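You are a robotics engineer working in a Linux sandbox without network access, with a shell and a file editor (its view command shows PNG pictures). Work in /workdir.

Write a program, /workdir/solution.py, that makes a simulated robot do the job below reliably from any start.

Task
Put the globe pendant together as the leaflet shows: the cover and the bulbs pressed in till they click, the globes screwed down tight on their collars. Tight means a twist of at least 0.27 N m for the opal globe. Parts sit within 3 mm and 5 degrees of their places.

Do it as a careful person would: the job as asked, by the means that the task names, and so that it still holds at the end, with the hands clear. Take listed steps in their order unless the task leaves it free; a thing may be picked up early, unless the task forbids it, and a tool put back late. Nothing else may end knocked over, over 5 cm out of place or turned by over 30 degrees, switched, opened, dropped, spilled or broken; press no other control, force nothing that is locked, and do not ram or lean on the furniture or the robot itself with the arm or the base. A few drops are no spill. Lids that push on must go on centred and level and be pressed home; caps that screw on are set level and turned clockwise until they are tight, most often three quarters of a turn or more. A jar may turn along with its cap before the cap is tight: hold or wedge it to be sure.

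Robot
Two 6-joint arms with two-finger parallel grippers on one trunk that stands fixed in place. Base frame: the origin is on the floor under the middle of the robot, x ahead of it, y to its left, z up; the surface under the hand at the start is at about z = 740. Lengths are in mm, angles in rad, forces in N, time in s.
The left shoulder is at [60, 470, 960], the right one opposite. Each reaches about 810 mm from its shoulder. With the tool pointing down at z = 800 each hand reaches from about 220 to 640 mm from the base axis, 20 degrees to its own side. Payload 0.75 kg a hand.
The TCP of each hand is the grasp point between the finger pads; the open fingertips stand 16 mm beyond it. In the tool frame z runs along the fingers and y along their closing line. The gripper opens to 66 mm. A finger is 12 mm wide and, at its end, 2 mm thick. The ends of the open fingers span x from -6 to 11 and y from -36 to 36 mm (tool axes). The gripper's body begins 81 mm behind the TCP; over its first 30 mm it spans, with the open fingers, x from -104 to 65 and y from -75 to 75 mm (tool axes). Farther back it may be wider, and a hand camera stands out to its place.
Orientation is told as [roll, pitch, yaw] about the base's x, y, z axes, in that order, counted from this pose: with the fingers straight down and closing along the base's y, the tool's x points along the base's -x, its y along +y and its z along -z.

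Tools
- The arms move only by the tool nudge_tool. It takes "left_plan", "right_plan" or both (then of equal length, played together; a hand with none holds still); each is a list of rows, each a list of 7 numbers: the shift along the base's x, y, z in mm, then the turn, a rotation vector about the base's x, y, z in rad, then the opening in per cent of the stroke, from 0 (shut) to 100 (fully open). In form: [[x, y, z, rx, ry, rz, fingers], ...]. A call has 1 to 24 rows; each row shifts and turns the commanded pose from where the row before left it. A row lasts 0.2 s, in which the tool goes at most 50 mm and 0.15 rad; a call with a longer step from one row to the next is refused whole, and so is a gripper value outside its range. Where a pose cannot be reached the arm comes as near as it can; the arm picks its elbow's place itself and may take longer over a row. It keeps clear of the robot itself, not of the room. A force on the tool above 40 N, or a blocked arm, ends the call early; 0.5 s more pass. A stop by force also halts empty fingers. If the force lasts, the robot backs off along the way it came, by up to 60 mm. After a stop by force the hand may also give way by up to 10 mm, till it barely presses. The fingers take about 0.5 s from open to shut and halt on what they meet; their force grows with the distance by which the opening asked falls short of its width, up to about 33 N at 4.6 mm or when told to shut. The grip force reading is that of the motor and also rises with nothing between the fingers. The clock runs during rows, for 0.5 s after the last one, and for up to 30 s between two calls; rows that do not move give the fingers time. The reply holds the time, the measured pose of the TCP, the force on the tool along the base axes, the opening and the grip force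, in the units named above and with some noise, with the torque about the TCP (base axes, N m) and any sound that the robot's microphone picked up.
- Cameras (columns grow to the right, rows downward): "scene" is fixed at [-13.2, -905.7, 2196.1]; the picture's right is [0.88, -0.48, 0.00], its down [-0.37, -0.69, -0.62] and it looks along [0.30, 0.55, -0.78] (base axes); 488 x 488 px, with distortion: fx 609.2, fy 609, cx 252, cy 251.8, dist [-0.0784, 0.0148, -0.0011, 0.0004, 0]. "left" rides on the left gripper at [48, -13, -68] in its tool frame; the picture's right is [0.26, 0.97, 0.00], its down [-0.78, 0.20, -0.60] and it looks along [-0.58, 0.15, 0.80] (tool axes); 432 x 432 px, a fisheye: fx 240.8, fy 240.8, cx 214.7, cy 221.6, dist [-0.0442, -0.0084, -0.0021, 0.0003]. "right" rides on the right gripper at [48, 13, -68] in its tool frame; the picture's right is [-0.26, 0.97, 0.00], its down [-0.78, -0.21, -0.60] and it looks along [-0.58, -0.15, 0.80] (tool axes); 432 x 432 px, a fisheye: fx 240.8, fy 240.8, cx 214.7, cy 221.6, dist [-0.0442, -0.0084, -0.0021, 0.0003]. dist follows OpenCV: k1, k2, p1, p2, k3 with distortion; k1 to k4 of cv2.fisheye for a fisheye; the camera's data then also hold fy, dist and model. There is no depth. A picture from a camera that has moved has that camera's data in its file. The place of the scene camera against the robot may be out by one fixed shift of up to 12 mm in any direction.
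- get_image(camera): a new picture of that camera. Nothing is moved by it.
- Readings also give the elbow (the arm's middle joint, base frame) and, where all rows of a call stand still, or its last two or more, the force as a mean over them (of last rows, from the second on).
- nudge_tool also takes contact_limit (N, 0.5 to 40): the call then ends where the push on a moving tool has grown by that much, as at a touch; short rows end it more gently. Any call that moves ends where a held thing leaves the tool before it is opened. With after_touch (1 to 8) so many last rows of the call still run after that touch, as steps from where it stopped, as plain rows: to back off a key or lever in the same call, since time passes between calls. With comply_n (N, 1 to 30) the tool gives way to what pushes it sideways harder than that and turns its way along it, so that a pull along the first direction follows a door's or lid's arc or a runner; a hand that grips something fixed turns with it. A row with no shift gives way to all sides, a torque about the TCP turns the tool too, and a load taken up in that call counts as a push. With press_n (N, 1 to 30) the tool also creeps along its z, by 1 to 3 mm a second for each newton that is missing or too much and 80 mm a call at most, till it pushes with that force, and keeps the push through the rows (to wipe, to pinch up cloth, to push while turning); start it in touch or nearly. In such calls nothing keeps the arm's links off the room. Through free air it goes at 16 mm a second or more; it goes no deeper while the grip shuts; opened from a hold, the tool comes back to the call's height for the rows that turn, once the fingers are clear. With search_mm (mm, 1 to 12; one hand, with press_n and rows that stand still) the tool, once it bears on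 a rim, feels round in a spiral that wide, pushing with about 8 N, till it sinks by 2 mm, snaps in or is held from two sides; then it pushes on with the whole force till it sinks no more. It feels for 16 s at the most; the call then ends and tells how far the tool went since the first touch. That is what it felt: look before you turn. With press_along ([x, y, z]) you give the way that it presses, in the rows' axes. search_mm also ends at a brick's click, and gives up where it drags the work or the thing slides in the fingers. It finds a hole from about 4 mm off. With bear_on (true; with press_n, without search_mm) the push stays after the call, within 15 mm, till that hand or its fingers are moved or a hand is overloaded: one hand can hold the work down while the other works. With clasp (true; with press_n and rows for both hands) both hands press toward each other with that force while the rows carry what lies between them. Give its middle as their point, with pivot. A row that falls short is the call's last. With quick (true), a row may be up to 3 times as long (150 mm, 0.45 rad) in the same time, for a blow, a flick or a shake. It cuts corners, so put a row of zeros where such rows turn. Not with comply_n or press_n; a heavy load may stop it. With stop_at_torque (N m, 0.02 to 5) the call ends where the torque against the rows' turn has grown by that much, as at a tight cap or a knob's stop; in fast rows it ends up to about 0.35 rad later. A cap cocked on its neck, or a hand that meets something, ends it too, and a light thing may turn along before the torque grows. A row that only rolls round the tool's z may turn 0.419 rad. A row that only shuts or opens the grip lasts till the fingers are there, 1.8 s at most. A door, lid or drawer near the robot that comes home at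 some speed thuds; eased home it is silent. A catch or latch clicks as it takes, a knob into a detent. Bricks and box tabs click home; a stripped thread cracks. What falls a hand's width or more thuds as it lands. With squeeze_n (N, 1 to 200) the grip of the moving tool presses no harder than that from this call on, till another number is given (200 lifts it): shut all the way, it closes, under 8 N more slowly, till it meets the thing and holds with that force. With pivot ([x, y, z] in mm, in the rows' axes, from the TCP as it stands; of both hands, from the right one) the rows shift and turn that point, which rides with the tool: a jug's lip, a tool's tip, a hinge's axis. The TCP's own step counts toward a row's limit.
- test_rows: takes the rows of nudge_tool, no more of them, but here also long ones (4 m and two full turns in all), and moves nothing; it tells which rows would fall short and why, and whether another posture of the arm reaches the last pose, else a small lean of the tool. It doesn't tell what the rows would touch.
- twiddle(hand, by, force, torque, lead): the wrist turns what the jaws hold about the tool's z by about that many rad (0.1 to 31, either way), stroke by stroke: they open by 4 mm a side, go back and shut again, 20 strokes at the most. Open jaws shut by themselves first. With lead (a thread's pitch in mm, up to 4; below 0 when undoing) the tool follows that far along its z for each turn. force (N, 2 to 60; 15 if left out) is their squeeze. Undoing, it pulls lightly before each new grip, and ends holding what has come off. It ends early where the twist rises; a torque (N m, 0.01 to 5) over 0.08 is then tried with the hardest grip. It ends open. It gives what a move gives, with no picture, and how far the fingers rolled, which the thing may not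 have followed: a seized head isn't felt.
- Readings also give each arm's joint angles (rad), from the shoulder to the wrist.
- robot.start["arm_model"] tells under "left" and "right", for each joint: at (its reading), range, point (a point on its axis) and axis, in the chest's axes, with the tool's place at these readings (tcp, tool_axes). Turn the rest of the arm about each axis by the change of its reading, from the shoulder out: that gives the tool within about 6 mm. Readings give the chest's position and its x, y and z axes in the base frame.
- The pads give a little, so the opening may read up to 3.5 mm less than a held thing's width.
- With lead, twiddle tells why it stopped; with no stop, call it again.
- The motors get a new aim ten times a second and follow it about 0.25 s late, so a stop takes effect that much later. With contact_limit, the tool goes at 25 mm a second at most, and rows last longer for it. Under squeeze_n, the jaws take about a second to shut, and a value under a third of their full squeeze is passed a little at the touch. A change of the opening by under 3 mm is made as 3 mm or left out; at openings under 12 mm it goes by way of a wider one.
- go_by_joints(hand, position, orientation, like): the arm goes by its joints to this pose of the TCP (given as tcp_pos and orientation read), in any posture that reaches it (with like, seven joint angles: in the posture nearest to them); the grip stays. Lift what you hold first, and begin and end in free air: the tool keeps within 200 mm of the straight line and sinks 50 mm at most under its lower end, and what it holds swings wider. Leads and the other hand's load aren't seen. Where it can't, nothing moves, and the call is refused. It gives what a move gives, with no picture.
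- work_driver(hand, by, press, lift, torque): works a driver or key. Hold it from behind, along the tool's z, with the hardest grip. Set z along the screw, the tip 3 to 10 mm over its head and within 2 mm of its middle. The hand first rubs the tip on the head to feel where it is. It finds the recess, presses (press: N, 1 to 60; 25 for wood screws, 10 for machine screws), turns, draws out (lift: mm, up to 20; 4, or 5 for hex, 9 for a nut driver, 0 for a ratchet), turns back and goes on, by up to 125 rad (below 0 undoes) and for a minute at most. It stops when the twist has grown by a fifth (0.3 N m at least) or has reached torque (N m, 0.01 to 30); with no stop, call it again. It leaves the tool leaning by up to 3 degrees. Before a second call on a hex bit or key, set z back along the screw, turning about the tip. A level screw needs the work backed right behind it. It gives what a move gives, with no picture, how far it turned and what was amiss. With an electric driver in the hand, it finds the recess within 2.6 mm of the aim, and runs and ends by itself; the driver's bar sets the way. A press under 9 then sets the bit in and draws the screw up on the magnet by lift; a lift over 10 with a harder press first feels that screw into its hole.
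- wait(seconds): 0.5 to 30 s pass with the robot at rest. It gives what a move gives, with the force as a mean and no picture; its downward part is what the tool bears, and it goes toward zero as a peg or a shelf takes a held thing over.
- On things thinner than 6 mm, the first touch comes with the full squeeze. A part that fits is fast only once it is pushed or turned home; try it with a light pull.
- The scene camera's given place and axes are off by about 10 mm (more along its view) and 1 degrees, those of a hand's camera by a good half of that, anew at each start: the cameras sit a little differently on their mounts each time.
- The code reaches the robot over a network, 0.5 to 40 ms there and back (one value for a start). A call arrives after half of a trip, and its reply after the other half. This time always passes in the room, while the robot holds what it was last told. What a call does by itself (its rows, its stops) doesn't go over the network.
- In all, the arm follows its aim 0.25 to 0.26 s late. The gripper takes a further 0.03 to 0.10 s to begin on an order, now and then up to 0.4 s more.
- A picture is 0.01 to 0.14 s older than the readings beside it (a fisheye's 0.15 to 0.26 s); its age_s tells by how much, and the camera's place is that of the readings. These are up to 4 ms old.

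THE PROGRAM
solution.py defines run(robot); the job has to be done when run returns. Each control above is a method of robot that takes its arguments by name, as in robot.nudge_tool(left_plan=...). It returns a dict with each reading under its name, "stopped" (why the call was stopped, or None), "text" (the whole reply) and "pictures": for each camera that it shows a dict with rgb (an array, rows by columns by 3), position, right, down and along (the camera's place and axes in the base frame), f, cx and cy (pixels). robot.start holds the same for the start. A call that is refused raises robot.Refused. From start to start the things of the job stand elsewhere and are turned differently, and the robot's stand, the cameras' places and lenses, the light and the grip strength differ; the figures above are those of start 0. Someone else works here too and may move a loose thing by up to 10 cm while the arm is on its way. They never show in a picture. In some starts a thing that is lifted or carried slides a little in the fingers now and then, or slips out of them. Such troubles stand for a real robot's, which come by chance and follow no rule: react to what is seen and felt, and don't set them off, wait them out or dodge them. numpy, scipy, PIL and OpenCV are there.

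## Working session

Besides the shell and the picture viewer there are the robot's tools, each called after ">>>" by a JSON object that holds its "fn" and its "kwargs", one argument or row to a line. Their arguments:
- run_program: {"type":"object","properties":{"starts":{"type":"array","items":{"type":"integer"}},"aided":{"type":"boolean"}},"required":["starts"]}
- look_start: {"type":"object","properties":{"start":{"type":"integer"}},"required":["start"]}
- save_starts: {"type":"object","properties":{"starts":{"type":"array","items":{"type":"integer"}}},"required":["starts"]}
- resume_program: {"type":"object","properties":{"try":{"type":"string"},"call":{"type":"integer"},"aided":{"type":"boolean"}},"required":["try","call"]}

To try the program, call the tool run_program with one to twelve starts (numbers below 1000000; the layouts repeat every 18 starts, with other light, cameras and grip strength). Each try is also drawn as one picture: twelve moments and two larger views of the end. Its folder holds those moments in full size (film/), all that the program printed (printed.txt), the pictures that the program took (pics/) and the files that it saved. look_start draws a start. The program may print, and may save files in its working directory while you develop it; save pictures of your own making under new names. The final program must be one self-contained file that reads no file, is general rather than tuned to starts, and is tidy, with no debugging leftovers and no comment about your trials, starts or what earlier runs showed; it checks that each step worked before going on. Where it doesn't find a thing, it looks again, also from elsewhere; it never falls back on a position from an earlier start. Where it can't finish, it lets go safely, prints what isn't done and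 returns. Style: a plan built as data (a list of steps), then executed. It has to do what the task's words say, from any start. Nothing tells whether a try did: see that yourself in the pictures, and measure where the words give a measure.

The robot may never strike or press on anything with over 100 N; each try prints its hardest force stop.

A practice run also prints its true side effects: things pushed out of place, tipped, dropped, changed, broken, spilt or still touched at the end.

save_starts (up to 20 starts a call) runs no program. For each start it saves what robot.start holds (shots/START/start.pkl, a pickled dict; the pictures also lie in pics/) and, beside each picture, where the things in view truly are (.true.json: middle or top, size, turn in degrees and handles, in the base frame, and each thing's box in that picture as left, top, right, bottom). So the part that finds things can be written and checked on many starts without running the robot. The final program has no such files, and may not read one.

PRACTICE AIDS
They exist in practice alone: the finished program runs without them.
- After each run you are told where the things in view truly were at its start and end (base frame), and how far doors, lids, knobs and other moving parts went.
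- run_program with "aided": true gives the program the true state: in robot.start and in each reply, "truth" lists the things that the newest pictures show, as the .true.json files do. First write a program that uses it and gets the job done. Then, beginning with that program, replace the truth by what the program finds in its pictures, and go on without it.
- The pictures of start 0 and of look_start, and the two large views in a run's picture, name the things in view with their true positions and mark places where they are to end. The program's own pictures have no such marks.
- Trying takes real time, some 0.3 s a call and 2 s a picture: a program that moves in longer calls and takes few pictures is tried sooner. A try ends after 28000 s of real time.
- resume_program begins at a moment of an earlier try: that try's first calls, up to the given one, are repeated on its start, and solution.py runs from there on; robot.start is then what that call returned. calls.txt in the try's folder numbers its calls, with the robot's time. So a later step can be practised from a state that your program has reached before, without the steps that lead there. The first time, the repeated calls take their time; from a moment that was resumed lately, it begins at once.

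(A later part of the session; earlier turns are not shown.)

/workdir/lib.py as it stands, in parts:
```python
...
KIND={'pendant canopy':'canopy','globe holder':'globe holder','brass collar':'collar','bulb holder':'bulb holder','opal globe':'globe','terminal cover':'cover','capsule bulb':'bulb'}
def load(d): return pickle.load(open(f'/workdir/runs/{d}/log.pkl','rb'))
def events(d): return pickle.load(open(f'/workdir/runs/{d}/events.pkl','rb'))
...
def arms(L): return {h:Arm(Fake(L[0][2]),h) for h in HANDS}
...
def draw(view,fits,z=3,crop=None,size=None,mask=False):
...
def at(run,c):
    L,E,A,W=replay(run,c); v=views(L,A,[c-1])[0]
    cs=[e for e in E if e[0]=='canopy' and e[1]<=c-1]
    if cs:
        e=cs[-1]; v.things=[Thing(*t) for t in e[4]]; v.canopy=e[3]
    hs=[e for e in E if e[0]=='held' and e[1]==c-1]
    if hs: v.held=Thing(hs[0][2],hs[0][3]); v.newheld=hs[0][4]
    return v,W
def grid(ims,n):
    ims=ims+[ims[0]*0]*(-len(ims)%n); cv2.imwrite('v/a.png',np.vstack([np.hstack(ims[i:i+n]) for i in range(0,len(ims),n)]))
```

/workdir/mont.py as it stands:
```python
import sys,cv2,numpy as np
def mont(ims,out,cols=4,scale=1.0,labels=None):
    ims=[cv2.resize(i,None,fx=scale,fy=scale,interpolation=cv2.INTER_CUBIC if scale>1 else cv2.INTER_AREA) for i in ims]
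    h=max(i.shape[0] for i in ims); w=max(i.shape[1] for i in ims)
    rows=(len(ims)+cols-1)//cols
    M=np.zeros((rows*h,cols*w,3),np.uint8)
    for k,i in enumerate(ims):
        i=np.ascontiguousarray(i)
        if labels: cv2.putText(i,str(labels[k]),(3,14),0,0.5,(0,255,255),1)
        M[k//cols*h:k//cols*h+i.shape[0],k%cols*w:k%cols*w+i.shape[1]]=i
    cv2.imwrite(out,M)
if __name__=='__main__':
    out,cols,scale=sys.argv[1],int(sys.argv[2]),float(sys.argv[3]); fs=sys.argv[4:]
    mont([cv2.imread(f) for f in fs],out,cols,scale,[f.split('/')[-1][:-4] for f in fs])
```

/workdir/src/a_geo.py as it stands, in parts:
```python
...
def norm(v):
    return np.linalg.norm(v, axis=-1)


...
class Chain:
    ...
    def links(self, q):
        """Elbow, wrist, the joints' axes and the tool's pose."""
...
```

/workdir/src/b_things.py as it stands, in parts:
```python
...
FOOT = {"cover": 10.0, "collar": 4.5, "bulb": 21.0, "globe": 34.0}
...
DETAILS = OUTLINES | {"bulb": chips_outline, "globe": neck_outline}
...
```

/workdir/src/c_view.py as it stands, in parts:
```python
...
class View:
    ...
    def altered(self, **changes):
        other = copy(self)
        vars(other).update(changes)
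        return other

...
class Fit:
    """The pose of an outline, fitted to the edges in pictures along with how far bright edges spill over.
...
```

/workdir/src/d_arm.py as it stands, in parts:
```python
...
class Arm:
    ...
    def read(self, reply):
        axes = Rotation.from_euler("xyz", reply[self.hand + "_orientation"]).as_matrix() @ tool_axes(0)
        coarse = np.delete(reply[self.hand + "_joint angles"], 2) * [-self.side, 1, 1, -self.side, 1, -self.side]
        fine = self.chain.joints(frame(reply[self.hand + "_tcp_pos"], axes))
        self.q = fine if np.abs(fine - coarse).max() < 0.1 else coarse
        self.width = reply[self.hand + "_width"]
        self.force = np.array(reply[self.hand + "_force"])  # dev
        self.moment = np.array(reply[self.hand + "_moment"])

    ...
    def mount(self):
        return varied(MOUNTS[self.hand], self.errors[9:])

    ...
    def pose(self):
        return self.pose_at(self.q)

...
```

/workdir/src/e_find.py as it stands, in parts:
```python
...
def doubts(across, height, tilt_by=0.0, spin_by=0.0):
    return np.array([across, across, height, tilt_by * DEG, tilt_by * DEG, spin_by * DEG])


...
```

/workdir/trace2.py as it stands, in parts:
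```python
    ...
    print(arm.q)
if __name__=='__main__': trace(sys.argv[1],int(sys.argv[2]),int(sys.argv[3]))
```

>>> {"fn": "run_program", "kwargs": {
  "starts": [3],
  "aided": true
}}

```text
start 3: the program ran to its end; ended at 274 s after 291 calls; force stops 0; side effects: none; picture: runs/017_start3/film.png
truly, at the start (base frame, mm): pendant canopy middle [549.0, 115.0, 803.0], turned 88.0 degrees; brass collar middle [449.0, 250.0, 744.0], turned -177.0 degrees; brass collar middle [282.0, 46.0, 744.0], turned 130.0 degrees; brass collar middle [386.0, 112.0, 744.0], turned 154.0 degrees; brass collar middle [434.0, 26.0, 744.0], turned 30.0 degrees; terminal cover middle [341.0, -82.0, 750.0], turned 64.0 degrees; capsule bulb middle [628.0, -104.0, 761.0], turned -35.0 degrees; opal globe middle [417.0, 423.0, 786.0], turned 38.0 degrees; capsule bulb middle [430.0, -303.0, 761.0], turned -117.0 degrees; opal globe middle [488.0, 538.0, 772.0], turned 91.0 degrees; capsule bulb middle [365.0, 45.0, 761.0], turned 36.0 degrees; opal globe middle [340.0, 239.0, 772.0], turned 63.0 degrees; capsule bulb middle [468.0, -345.0, 761.0], turned 88.0 degrees; opal globe middle [616.0, 522.0, 772.0], turned -24.0 degrees; bulb holder middle [384.0, -241.0, 750.0], turned -81.0 degrees; globe holder middle [495.0, 410.0, 752.0], turned -90.0 degrees
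truly, at the end (base frame, mm): pendant canopy middle [549.0, 115.0, 803.0], turned 88.0 degrees; brass collar middle [449.0, 250.0, 744.0], turned -177.0 degrees; brass collar middle [282.0, 46.0, 744.0], turned 130.0 degrees; brass collar middle [386.0, 112.0, 744.0], turned 154.0 degrees; brass collar middle [434.0, 26.0, 744.0], turned 30.0 degrees; terminal cover middle [341.0, -82.0, 750.0], turned 64.0 degrees; capsule bulb middle [628.0, -104.0, 761.0], turned -35.0 degrees; opal globe middle [417.0, 423.0, 786.0], turned 38.0 degrees; capsule bulb middle [430.0, -303.0, 761.0], turned -117.0 degrees; opal globe middle [488.0, 538.0, 772.0], turned 91.0 degrees; capsule bulb middle [365.0, 45.0, 761.0], turned 36.0 degrees; opal globe middle [340.0, 239.0, 772.0], turned 63.0 degrees; capsule bulb middle [468.0, -345.0, 761.0], turned 88.0 degrees; opal globe middle [616.0, 522.0, 772.0], turned -24.0 degrees; bulb holder middle [384.0, -241.0, 750.0], turned -81.0 degrees; leaflet middle [751.0, 219.0, 873.0], turned -95.0 degrees
real 272 s, cpu 1 s, 291 calls, 0 pics (0 s)
```

```bash
cd /workdir && python3 - <<'E'
from lib import *
np.set_printoptions(formatter={'float':lambda x:'%4.1f'%x})
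L=load('017_start3'); E=events('017_start3'); a=arms(L)['right']
P=lambda i:np.array(L[i][2]['right_tcp_pos'])
def Q(i): return np.delete(L[i][2]['right_joint angles'],2)*1e3
def F(i): a.read(L[i][2]); return a.q*1e3
i0=E[0][1]+3
for e in E[1:]:
    i=e[1]
    print('%-6s'%e[0],P(i)-P(i-1),P(i+1)-P(i),P(i+3)-P(i+1),' '.join(','.join('%d'%round(x) for x in (Q(k)-Q(i0))[[0,1,2,4]]) for k in (i,i+1,i+3)),'|',(F(i+3)-F(i0))[[1,2,4]])
E
```

```text
z-3    [ 0.2  0.3 -1.7] [-0.1  0.0 -0.4] [-0.5  1.0 -1.4] 0,0,5,-7 0,0,7,-7 0,2,10,-14 | [ 2.3  8.7 -14.1]
z-3    [-0.7 -0.3 -3.9] [-0.1 -0.1 -0.4] [-0.1 -0.3 -0.6] 0,2,24,-26 0,2,24,-26 0,2,26,-26 | [ 2.5 23.8 -26.4]
z-3    [ 0.3  0.4 -0.4] [-0.1 -0.1 -0.4] [-0.2 -0.2 -1.0] 0,2,27,-31 0,2,27,-33 0,3,29,-33 | [ 2.6 30.3 -35.0]
z-3    [ 0.3  0.1 -1.7] [-0.3 -0.2 -0.8] [-0.1 -0.1 -0.8] 0,3,36,-42 0,3,38,-43 0,3,40,-43 | [ 4.1 38.8 -45.0]
z-3    [ 0.4  0.2 -0.8] [-0.6 -0.5 -1.7] [ 0.1  0.0 -0.8] 0,3,43,-50 0,3,47,-52 0,5,48,-52 | [ 5.4 47.7 -55.2]
z-3    [ 0.2  0.2 -0.5] [-0.1  0.0 -0.4] [-0.2 -0.2 -0.8] 0,5,50,-59 0,5,52,-59 0,5,52,-61 | [ 5.8 53.1 -62.0]
z3     [-0.2 -0.3 -0.3] [ 0.0  0.0 -0.1] [ 0.0  0.0 -0.1] 0,5,52,-57 0,7,52,-57 0,7,52,-57 | [ 7.9 49.2 -55.3]
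z3     [-0.8 -0.7 -0.1] [ 0.1  0.1  0.2] [ 0.1  0.2  0.3] 0,7,50,-47 0,7,48,-47 0,7,48,-47 | [ 7.9 46.3 -47.3]
z3     [-0.1 -0.1  1.6] [ 0.1  0.0  0.2] [ 0.1  0.2  0.3] 0,7,40,-36 0,7,40,-36 0,9,38,-36 | [ 8.2 37.9 -37.3]
z3     [-0.1  0.0  1.5] [ 0.1  0.1  0.2] [ 0.4  0.1  0.3] 0,9,33,-28 0,9,31,-28 0,9,29,-28 | [ 9.9 27.4 -26.4]
z3     [-0.8 -0.7 -0.4] [ 0.1  0.1  0.3] [ 0.3  0.1  0.5] 0,9,29,-22 0,9,29,-22 0,9,27,-22 | [ 9.0 26.7 -21.8]
z3     [ 0.0  0.0  2.2] [ 0.0  0.0  0.3] [ 0.3  0.4  0.6] 0,9,19,-12 0,9,19,-10 0,9,17,-10 | [ 9.0 16.3 -11.4]
z3     [-0.7 -0.8 -0.5] [ 0.1  0.0  0.4] [ 0.2  0.2  0.4] 0,9,17,-5 0,9,17,-5 0,7,15,-3 | [ 9.9 11.6 -1.7]
z3     [-0.4  0.0  1.4] [ 0.1  0.1  0.4] [ 0.4  0.1  0.5] 0,7,10,4 0,7,10,4 0,7,8,4 | [ 8.7  6.4  3.8]
z-3    [ 0.5  0.0  0.7] [ 0.0  0.0  0.0] [-0.1 -0.1  0.0] 0,7,8,0 0,7,8,0 0,7,10,0 | [ 5.8 10.9 -2.8]
z-3    [ 0.7  0.8  0.0] [-0.1  0.0 -0.2] [-0.1 -0.1 -0.3] 0,7,12,-8 0,7,12,-10 0,5,13,-10 | [ 6.2 13.4 -10.8]
z-3    [ 0.0  0.2 -1.6] [-0.1 -0.1 -0.2] [-0.1 -0.1 -0.3] 0,5,19,-17 0,5,20,-17 0,5,20,-19 | [ 5.6 22.3 -21.0]
z-3    [ 0.0  0.1 -1.3] [ 0.0 -0.1 -0.2] [-0.2 -0.1 -0.3] 0,5,26,-26 0,5,27,-26 0,5,27,-26 | [ 5.9 27.9 -26.9]
z-3    [ 0.6  0.5  0.3] [ 0.0  0.0 -0.2] [ 0.1 -0.1 -0.4] 0,5,29,-31 0,5,29,-31 0,5,29,-31 | [ 7.5 27.1 -30.6]
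z-3    [ 0.1  0.5 -1.5] [-0.1 -0.1 -0.4] [ 0.0 -0.4 -0.4] 0,5,36,-42 0,7,36,-42 0,7,38,-43 | [ 6.4 38.0 -44.6]
z-3    [ 0.0  0.2 -1.5] [ 0.0  0.0 -0.3] [-0.2  0.1 -0.5] 0,7,43,-52 0,7,43,-52 0,7,45,-52 | [ 7.0 45.4 -54.6]
z-3    [ 0.3  0.0 -1.2] [-0.1  0.0 -0.4] [-0.1 -0.2 -0.5] 0,7,50,-59 0,7,50,-61 0,9,50,-61 | [ 8.4 50.0 -60.6]
j4 3   [-0.9 -0.9 -2.0] [-0.1 -0.1 -0.2] [ 0.0  0.0 -0.2] 0,9,54,-56 0,9,54,-56 0,9,54,-56 | [10.2 51.9 -55.2]
j4 3   [ 0.0  0.0 -0.1] [-0.1  0.1  0.0] [-0.1  0.0 -0.2] 0,9,54,-56 0,9,54,-56 0,10,52,-54 | [10.1 53.1 -56.3]
j4 3   [ 0.0  0.0 -0.1] [-0.1 -0.2 -0.3] [-0.1  0.0 -0.4] 0,10,54,-54 0,10,54,-54 0,10,54,-56 | [10.9 53.8 -55.8]
j4 3   [ 0.0 -0.1 -0.1] [ 0.0  0.2 -0.2] [-0.1  0.0 -0.4] 0,10,54,-56 0,10,54,-56 0,10,55,-56 | [12.7 52.2 -54.0]
j4 -3  [ 0.0 -0.1 -0.1] [-0.2 -0.3  0.0] [ 0.0  0.0 -0.3] 0,10,55,-56 0,12,55,-56 0,12,55,-56 | [11.3 56.1 -56.5]
j4 -3  [-0.1  0.0 -0.1] [ 0.1  0.0  0.0] [ 0.0  0.0  0.0] 0,12,55,-54 0,12,55,-54 0,12,54,-54 | [12.0 54.8 -54.9]
j4 -3  [ 0.1  0.0  0.0] [ 0.0  0.0  0.0] [ 0.0  0.0  0.0] 0,12,54,-54 0,12,54,-54 0,12,54,-54 | [12.3 54.2 -54.7]
j4 -3  [ 0.2 -0.4  0.1] [ 0.1  0.0  0.0] [ 0.1  0.2  0.1] 0,12,52,-52 0,14,52,-52 0,14,52,-52 | [12.9 52.5 -53.5]
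j4 -3  [ 0.3  0.1  0.0] [ 0.0  0.0  0.0] [ 0.1  0.1  0.0] 0,14,52,-52 0,14,50,-52 0,14,50,-52 | [14.7 49.2 -52.0]
j4 -3  [ 0.7  1.6  0.5] [ 0.0  0.0 -0.1] [-0.1 -0.1 -0.3] 0,14,50,-61 0,14,52,-63 0,14,52,-63 | [14.8 51.8 -63.7]
j4 8   [-0.4 -1.1 -0.3] [ 0.0  0.0 -0.2] [-0.2 -0.2 -0.3] 0,14,52,-57 0,14,52,-57 0,14,54,-57 | [13.9 54.1 -59.1]
j4 8   [-0.3 -0.5 -0.6] [-0.1 -0.1 -0.2] [-0.1 -0.1 -0.2] 0,14,54,-54 0,14,54,-54 0,14,55,-54 | [14.5 54.8 -55.4]
j4 8   [-0.5  0.1 -0.1] [-0.2 -0.2 -0.4] [-1.4 -0.9 -1.2] 0,14,55,-52 0,14,55,-52 0,14,57,-43 | [14.3 56.9 -45.4]
j4 -15 [ 0.6 -0.2  0.3] [ 0.5  0.4  0.9] [ 0.2  0.2  0.3] 0,14,55,-45 0,14,54,-45 0,14,54,-47 | [15.0 52.2 -46.3]
j4 15  [-0.8 -0.7 -0.7] [ 0.0  0.0  0.0] [ 0.0  0.1  0.1] 0,14,52,-38 0,14,52,-38 0,16,52,-38 | [15.9 50.3 -38.3]
j2 4   [-0.6 -0.4 -1.4] [-0.2  0.1 -1.1] [-0.2 -0.1 -0.3] 0,14,57,-42 0,14,61,-45 0,14,62,-45 | [15.3 60.3 -45.7]
j2 4   [-1.1 -0.7 -0.7] [ 0.0  0.0 -0.1] [ 0.0  0.0  0.0] 0,14,61,-38 0,14,61,-38 0,14,61,-38 | [15.2 61.0 -39.3]
j2 4   [-0.2 -0.2 -0.6] [ 0.0  0.0 -0.2] [-0.2 -0.1 -0.3] 0,14,62,-40 0,14,64,-40 0,14,64,-40 | [15.4 63.7 -40.2]
j2 4   [-0.5 -0.4 -1.6] [-0.5 -0.3 -0.2] [ 0.1  0.1  0.0] 0,14,69,-43 0,14,69,-40 0,16,69,-40 | [15.8 67.6 -39.5]
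j2 -4  [ 0.4 -0.4  0.1] [-0.1  0.0  0.0] [ 0.1  0.1  0.3] 0,16,69,-40 0,16,68,-38 0,16,68,-38 | [15.9 66.0 -38.0]
j2 -4  [ 0.3  0.3  1.5] [ 0.1  0.1  0.2] [ 0.2  0.1  0.2] 0,16,62,-35 0,16,61,-33 0,16,59,-33 | [16.2 59.7 -33.9]
j2 -4  [ 0.3  1.0  0.4] [ 0.1  0.0  0.0] [ 0.1  0.1  0.2] 0,16,59,-36 0,16,59,-36 0,16,59,-36 | [16.9 57.9 -37.9]
j2 -4  [ 0.4  0.0  0.2] [ 0.1  0.1  0.2] [ 0.2  0.2  0.3] 0,16,59,-40 0,16,59,-40 0,16,57,-40 | [16.8 57.1 -40.9]
j2 -4  [ 0.5  0.3  1.1] [ 0.1  0.0  0.2] [ 0.1  0.3  0.5] 0,16,54,-38 0,16,52,-38 0,17,52,-36 | [17.1 51.3 -38.5]
j2 -4  [ 0.9  0.5  1.6] [ 0.1  0.1  0.2] [ 0.2  0.2  0.3] 0,17,47,-36 0,17,45,-36 0,17,45,-36 | [17.5 45.5 -39.0]
j2 15  [-1.5 -1.2 -3.6] [ 0.0  0.0 -0.1] [-0.2 -0.1 -0.4] 0,17,55,-40 0,17,55,-40 0,17,57,-40 | [17.8 55.8 -40.7]
j2 -15 [ 1.5  0.8  2.7] [ 0.1  0.1  0.2] [-0.1 -0.1  0.6] 0,17,48,-38 0,17,48,-38 0,17,47,-36 | [17.3 47.2 -38.5]
j1 4   [ 0.2  0.3  0.2] [ 0.0  0.2  0.0] [ 0.1  0.1  0.1] 0,17,47,-38 0,17,45,-38 0,17,45,-38 | [18.9 43.4 -37.5]
j1 4   [ 0.4  0.7  0.5] [ 0.0 -0.1 -0.2] [ 0.0 -0.2 -0.7] 0,17,45,-42 0,17,45,-43 0,19,47,-43 | [19.0 46.0 -44.1]
j1 4   [ 0.0  0.1 -0.5] [ 0.0  0.1  0.1] [-0.2 -0.1 -0.5] 0,19,48,-47 0,19,48,-47 0,19,48,-47 | [19.4 48.4 -46.9]
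j1 -4  [-0.5 -0.2 -0.6] [-0.2 -0.2 -0.2] [ 0.1  0.0  0.0] 0,19,48,-43 0,19,48,-42 0,19,48,-42 | [20.3 47.8 -42.3]
j1 -4  [-0.1 -0.7 -0.1] [ 0.0  0.0  0.0] [ 0.0  0.0  0.1] 0,19,48,-38 0,19,48,-38 0,19,48,-38 | [19.4 48.8 -40.3]
j1 -4  [-0.3 -0.3 -0.2] [ 0.1  0.1  0.2] [ 0.1  0.1  0.4] 0,19,47,-36 0,19,47,-35 0,19,45,-35 | [19.8 46.0 -35.9]
j1 -4  [ 0.1 -0.3  0.0] [ 0.3  0.2  0.3] [ 0.0  0.1  0.3] 0,19,45,-35 0,19,45,-33 0,19,45,-33 | [20.6 42.6 -33.2]
j1 -4  [ 0.1  1.2  0.8] [-0.1 -0.1  0.0] [-0.1  0.0  0.1] 0,19,45,-40 0,19,45,-40 0,17,45,-40 | [17.9 46.6 -41.6]
j1 -4  [-0.5 -0.4 -0.2] [ 0.1  0.0  0.2] [-0.1  0.0  0.3] 0,17,45,-35 0,17,45,-35 0,17,45,-35 | [17.0 46.4 -37.4]
j1 -4  [ 0.1  0.0  0.2] [ 0.0  0.0  0.3] [ 0.2  0.0  0.8] 0,17,45,-35 0,16,45,-35 0,16,43,-35 | [16.2 43.6 -35.0]
j1 -4  [ 0.7  0.6  0.9] [ 0.1  0.0  0.2] [ 0.0  0.0  0.2] 0,16,45,-40 0,14,45,-42 0,14,47,-42 | [14.8 44.1 -41.0]
j1 15  [ 0.0 -0.5 -1.0] [ 0.0  0.0  0.0] [-0.1 -0.1  0.0] 0,12,50,-45 0,12,50,-45 0,12,50,-45 | [13.6 49.6 -45.3]
j1 15  [-0.1  0.0 -0.1] [ 0.0  0.0 -0.3] [-0.3 -0.1 -0.6] 0,12,52,-45 0,12,52,-45 0,12,54,-47 | [13.5 52.8 -47.4]
j0 2   [ 0.0  0.0 -0.5] [-0.1 -0.1 -0.3] [ 0.2  0.0 -0.3] 0,14,55,-49 0,14,55,-49 0,14,55,-49 | [14.5 54.8 -50.4]
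j0 2   [-0.2  0.2 -0.1] [-0.3  0.2 -0.1] [-0.2  0.1 -0.3] 0,14,55,-49 1,14,55,-49 1,14,55,-49 | [15.3 54.4 -48.8]
j0 2   [-0.8  0.5 -0.3] [-0.2  0.0 -0.4] [ 0.1  0.2  0.0] 1,16,55,-47 1,16,54,-45 1,16,54,-45 | [17.5 51.4 -44.1]
j0 2   [-0.6  0.7 -0.1] [ 0.0  0.1  0.0] [ 0.0  0.2  0.0] 3,17,54,-45 3,17,52,-45 3,17,52,-45 | [17.8 51.6 -45.6]
j0 -2  [ 0.0  0.0  0.0] [-0.1  0.0 -0.1] [ 0.0  0.1 -0.2] 3,17,52,-43 3,17,52,-43 5,17,52,-43 | [18.0 52.3 -46.4]
j0 -2  [-0.1  0.1  0.0] [ 0.0  0.0 -0.1] [ 0.1  0.0 -0.1] 5,17,52,-43 5,17,52,-43 3,19,52,-43 | [19.1 50.7 -44.9]
j0 -2  [-0.3  0.1 -0.1] [ 0.1 -0.1  0.0] [ 0.1  0.0 -0.1] 3,19,50,-43 3,19,50,-43 3,19,50,-43 | [19.6 50.1 -43.9]
j0 -2  [ 0.5 -1.3 -0.1] [ 0.1  0.0  0.0] [ 0.2  0.0  0.1] 3,19,48,-38 3,19,48,-38 3,21,47,-38 | [21.2 45.8 -37.2]
j0 -2  [ 0.1  0.0  0.0] [ 0.1  0.0  0.0] [ 0.2  0.1 -0.1] 3,21,47,-38 3,21,47,-38 3,21,45,-36 | [22.9 43.2 -36.2]
```

```bash
cd /workdir && python3 - <<'E'
from lib import *
R=[]
for run in ['016_start%d'%s for s in (2,3,14,17)]+['015_start2','015_start3']:
    L=load(run); A=arms(L); rows=[]
    for i,(n,kw,r,_) in enumerate(L):
        if 'clock' not in r: continue
        if n=='nudge_tool':
            h='left' if 'left_plan' in kw else 'right'; a=A[h]; d=np.sum(kw[h+'_plan'],0); p0=a.pose[:3,3]; a.read(r); m=a.pose[:3,3]-p0
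            if len(kw[h+'_plan'])==1 and d[2]<-1.5 and m[2]/d[2]>.55: rows.append([norm((a.pose[:3,3]-a.chain.shoulder)[:2]),r[h+'_force'][2],norm((a.chain.links(a.q)[1]-a.chain.shoulder)[:2])])
        for a in A.values(): a.read(r)
    rows=np.array(rows)
    for lo in range(200,800,100):
        s=rows[(rows[:,0]>=lo)&(rows[:,0]<lo+100),1]
        if len(s): print(run,lo,len(s),np.percentile(s,[0,10,50,90,97,100]))
E
```

```text
016_start2 200 1 [-1.6 -1.6 -1.6 -1.6 -1.6 -1.6]
016_start2 300 10 [2.2 2.3 3.  3.2 3.3 3.4]
016_start2 400 7 [1.8 2.  2.6 3.3 3.4 3.4]
016_start2 500 7 [0.7 1.2 2.4 4.3 5.1 5.4]
016_start2 600 56 [-0.9  0.9  2.6  3.9  7.1 10. ]
016_start3 200 1 [-1.2 -1.2 -1.2 -1.2 -1.2 -1.2]
016_start3 300 7 [3.  3.2 3.6 3.8 3.9 3.9]
016_start3 400 22 [1.  2.1 2.8 3.7 4.2 5.1]
016_start3 500 41 [0.9 1.9 2.6 3.7 4.4 5.5]
016_start3 600 40 [-0.7  0.6  1.9  3.   3.6  4.2]
016_start3 700 4 [2.1 2.1 2.2 2.4 2.5 2.5]
016_start14 300 2 [3.1 3.1 3.1 3.1 3.1 3.1]
016_start14 400 4 [2.1 2.2 2.6 2.9 3.  3. ]
016_start14 500 22 [0.2 1.5 2.8 3.3 3.6 3.6]
016_start14 600 30 [-0.9  0.2  2.2  3.3  3.9  5.4]
016_start17 300 3 [2.8 2.8 2.9 3.1 3.2 3.2]
016_start17 400 7 [1.8 2.  2.4 3.  3.1 3.2]
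016_start17 500 41 [1.4 1.9 2.7 3.4 3.8 6.5]
016_start17 600 11 [1.2 2.1 2.8 4.1 4.4 4.6]
015_start2 300 26 [2.3 2.7 3.3 3.8 4.  4.4]
015_start2 500 25 [-0.1  2.2  3.   3.6  3.8  4.2]
015_start2 600 63 [0.2 1.5 2.7 3.6 3.9 4.3]
015_start2 700 9 [-0.3 -0.3  1.2  2.8  3.   3.1]
015_start3 300 24 [1.4 2.2 2.8 3.3 3.4 3.5]
015_start3 500 28 [-1.7  1.6  2.2  3.2  3.4  3.9]
015_start3 600 67 [-0.8  2.   2.7  3.3  3.6  4. ]
015_start3 700 22 [-1.2 -1.  -0.1  1.   2.3  3.4]
```

```bash
cd /workdir && cat > tt.py <<'E'
from lib import *
def show(run,a,b,h=None):
    L=load(run)
    for j in range(a,min(b,len(L)-1)+1):
        n,kw,r,_=L[j]
        if n=='nudge_tool': h='left' if 'left_plan' in kw else 'right'
        if 'clock' in r and h:
            ts=[t for t in r.get('truth') or [] if KIND.get(t['name']) in FOOT]
            t=min(ts,key=lambda t:norm(np.subtract(t['centre'],r[h+'_tcp_pos']))) if ts else dict(name='',centre='',tilt='',yaw='')
            print(j,np.sum(kw.get(h+'_plan',[[0]*3]),0)[:3],r[h+'_tcp_pos'],r[h+'_orientation'],r[h+'_force'],r[h+'_width'],r.get('heard') or '',t['name'][-6:],t['centre'],t['tilt'],t['yaw'])
if __name__=='__main__':
    for a in sys.argv[1:]:
        run,i,j=a.split(':'); show(run.replace('_','_start'),int(i),int(j)); print()
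E
python3 tt.py 016_14:411:423 016_17:419:432 016_3:946:953
```

```text
411 [-30.8 -12.8 -84. ] [331.4, -569.6, 786.1] [0.054, -0.553, -2.724] [0.8, 0.3, 2.0] 13.2  e bulb [328.0, -568.0, 767.0] 4 92.0
412 [ 0.   0.  -1.2] [331.3, -569.7, 784.9] [0.054, -0.552, -2.724] [1.0, 0.8, 2.3] 13.2  e bulb [328.0, -568.0, 766.0] 4 92.0
413 [ 0.   0.  -1.2] [331.2, -569.9, 784.0] [0.054, -0.553, -2.724] [1.2, 0.4, 2.6] 13.2  e bulb [328.0, -569.0, 765.0] 4 92.0
414 [ 0.   0.  -1.2] [331.1, -569.9, 782.6] [0.054, -0.552, -2.724] [0.5, 0.2, 3.0] 13.2  e bulb [328.0, -569.0, 763.0] 4 92.0
415 [ 0.   0.  -1.2] [330.7, -570.9, 781.0] [0.054, -0.553, -2.726] [-0.8, 0.6, 2.9] 13.2  e bulb [327.0, -570.0, 762.0] 3 92.0
416 [ 0.   0.  -1.2] [330.3, -571.0, 780.0] [0.054, -0.553, -2.728] [0.3, 0.3, 3.7] 13.2  e bulb [327.0, -570.0, 761.0] 3 92.0
417 [ 0.   0.  -1.2] [330.2, -571.0, 779.8] [0.054, -0.553, -2.728] [0.4, 0.4, 6.6] 13.2  e bulb [327.0, -570.0, 761.0] 3 92.0
418 [ 0.   0.  -1.2] [330.2, -571.2, 779.7] [0.056, -0.555, -2.726] [-0.9, 1.1, 10.2] 13.2  e bulb [327.0, -570.0, 761.0] 3 92.0
419 [ 0.   0.  -1.2] [330.3, -571.3, 779.6] [0.056, -0.555, -2.726] [-0.9, 1.4, 11.9] 13.2  e bulb [327.0, -570.0, 761.0] 3 92.0
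420 [-0.  -0.   2.2] [330.2, -571.4, 779.6] [0.056, -0.555, -2.726] [2.1, 0.7, 9.7] 13.2  e bulb [327.0, -570.0, 761.0] 3 92.0
421 [0. 0. 0.] [329.2, -571.5, 777.5] [0.058, -0.555, -2.726] [-3.6, 0.0, 1.0] 31.2  e bulb [304.0, -570.0, 748.0] 91 92.0
422 [ 9.1 -0.1 34.6] [334.5, -571.2, 805.8] [0.063, -0.546, -2.737] [0.2, -0.8, -5.0] 31.2  e bulb [304.0, -570.0, 748.0] 91 92.0
423 [22.8 15.5 56.5] [358.1, -557.7, 860.5] [0.066, -0.56, -2.739] [0.2, -0.3, -4.8] 31.2  e bulb [304.0, -570.0, 748.0] 91 92.0

419 [-28.3 -13.3 -73.6] [329.3, -506.1, 790.1] [-0.035, -0.448, -2.693] [1.1, 0.1, 2.9] 13.1  e bulb [327.0, -508.0, 768.0] 2 90.0
420 [ 0.  0. -1.] [329.3, -506.7, 788.9] [-0.033, -0.447, -2.695] [2.1, 0.5, 3.4] 13.1  e bulb [327.0, -509.0, 767.0] 2 90.0
421 [ 0.  0. -1.] [328.6, -506.8, 787.6] [-0.033, -0.447, -2.695] [1.7, 0.4, 2.3] 13.1  e bulb [326.0, -509.0, 766.0] 2 90.0
422 [ 0.  0. -1.] [327.8, -506.8, 786.4] [-0.035, -0.45, -2.697] [-0.6, -0.5, 2.4] 13.1  e bulb [326.0, -509.0, 765.0] 2 90.0
423 [ 0.  0. -1.] [327.9, -506.5, 785.0] [-0.035, -0.449, -2.696] [0.8, 0.5, 2.4] 13.1  e bulb [326.0, -509.0, 763.0] 2 90.0
424 [ 0.  0. -1.] [327.5, -506.9, 783.9] [-0.035, -0.45, -2.695] [-1.0, 0.4, 3.1] 13.1  e bulb [325.0, -509.0, 762.0] 2 90.0
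425 [ 0.  0. -1.] [327.5, -507.0, 783.3] [-0.035, -0.45, -2.695] [0.0, -0.8, 2.2] 13.1  e bulb [325.0, -509.0, 761.0] 2 90.0
426 [ 0.  0. -1.] [327.5, -507.0, 782.9] [-0.035, -0.45, -2.695] [-0.3, 0.2, 5.2] 13.1  e bulb [325.0, -509.0, 761.0] 2 90.0
427 [ 0.  0. -1.] [327.5, -507.1, 782.8] [-0.033, -0.45, -2.695] [-0.8, 1.0, 8.9] 13.1  e bulb [325.0, -509.0, 761.0] 2 90.0
428 [ 0.  0. -1.] [327.5, -507.1, 782.7] [-0.033, -0.45, -2.696] [1.4, 1.5, 10.1] 13.1  e bulb [325.0, -509.0, 761.0] 2 90.0
429 [-0.   0.   1.1] [327.5, -507.2, 782.7] [-0.032, -0.45, -2.698] [0.3, 0.9, 9.2] 13.1  e bulb [325.0, -509.0, 761.0] 2 90.0
430 [0. 0. 0.] [327.3, -507.2, 783.0] [-0.031, -0.454, -2.697] [-1.9, -0.1, -0.3] 31.1  e bulb [355.0, -509.0, 750.0] 79 90.0
431 [ 8.6  0.9 31.8] [330.1, -506.6, 806.5] [-0.025, -0.441, -2.705] [0.3, -0.2, -5.7] 31.1  e bulb [352.0, -509.0, 748.0] 91 90.0
432 [24.4 15.2 58.6] [355.7, -493.0, 863.0] [-0.042, -0.443, -2.684] [0.2, 0.7, -3.7] 31.1  e bulb [352.0, -509.0, 748.0] 91 90.0

946 [-30.   11.5 -89.4] [329.6, -12.4, 780.2] [0.078, -0.524, 2.555] [-1.1, -1.9, 2.5] 13.0  e bulb [327.0, -7.0, 766.0] 2 85.0
947 [ 0.  0. -3.] [329.7, -12.1, 777.8] [0.076, -0.524, 2.557] [0.1, -0.7, 1.3] 13.0  e bulb [328.0, -7.0, 763.0] 2 85.0
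948 [ 0.  0. -3.] [329.5, -12.0, 775.8] [0.076, -0.524, 2.557] [-2.2, -2.3, 4.4] 13.0  e bulb [327.0, -7.0, 761.0] 2 85.0
949 [0. 0. 0.] [329.8, -11.6, 775.5] [0.073, -0.524, 2.557] [5.2, 3.9, -0.9] 31.1  e bulb [327.0, -7.0, 761.0] 0 85.0
950 [ 4.4  3.5 39.6] [329.5, -11.9, 794.9] [0.089, -0.524, 2.548] [0.6, 1.8, -5.1] 31.1  e bulb [327.0, -7.0, 761.0] 0 85.0
951 [-2.3 -1.6  1.5] [328.7, -12.2, 797.8] [0.077, -0.526, 2.557] [7.3, 7.9, -4.2] 31.1  e bulb [327.0, -7.0, 761.0] 0 85.0
952 [ 31.8 -17.2  62.4] [356.9, -27.3, 857.8] [0.07, -0.52, 2.56] [1.8, 2.2, -3.9] 31.1  e bulb [327.0, -7.0, 761.0] 0 85.0
953 [0 0 0] [356.9, -27.4, 858.3] [0.07, -0.52, 2.56] [0.8, 1.9, -5.0] 31.1  e bulb [327.0, -7.0, 761.0] 0 85.0
```

```bash
cd /workdir && cat > tb.py <<'E'
from lib import *
ims=[]
for a in sys.argv[1:]:
    run,c=a.split(':'); c=int(c); run=run.replace('_','_start')
    v,W=at(run,c); w=v.altered(pose=v.arm.mount(),clear=v.lens,leniency=.4)
    for P in (v.held.pose,v.newheld):
        g=Fit([w],DETAILS[v.held.kind],P,doubts(.1,.1,.1,.1),(2,))
        ims.append(draw(w,[g],5,20,500)); print(a,g.hits,round(g.support,2),round(g.sure,2))
grid(ims,4 if len(ims)>2 else 2)
E
python3 tb.py 016_14:569 016_14:572 016_17:547 016_17:550
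```

```text
016_14:569 49 0.58 0.45
016_14:569 55 0.65 0.5
016_14:572 35 0.42 0.32
016_14:572 37 0.62 0.44
016_17:547 41 0.44 0.35
016_17:547 67 0.75 0.59
016_17:550 41 0.46 0.36
016_17:550 41 0.46 0.36
```

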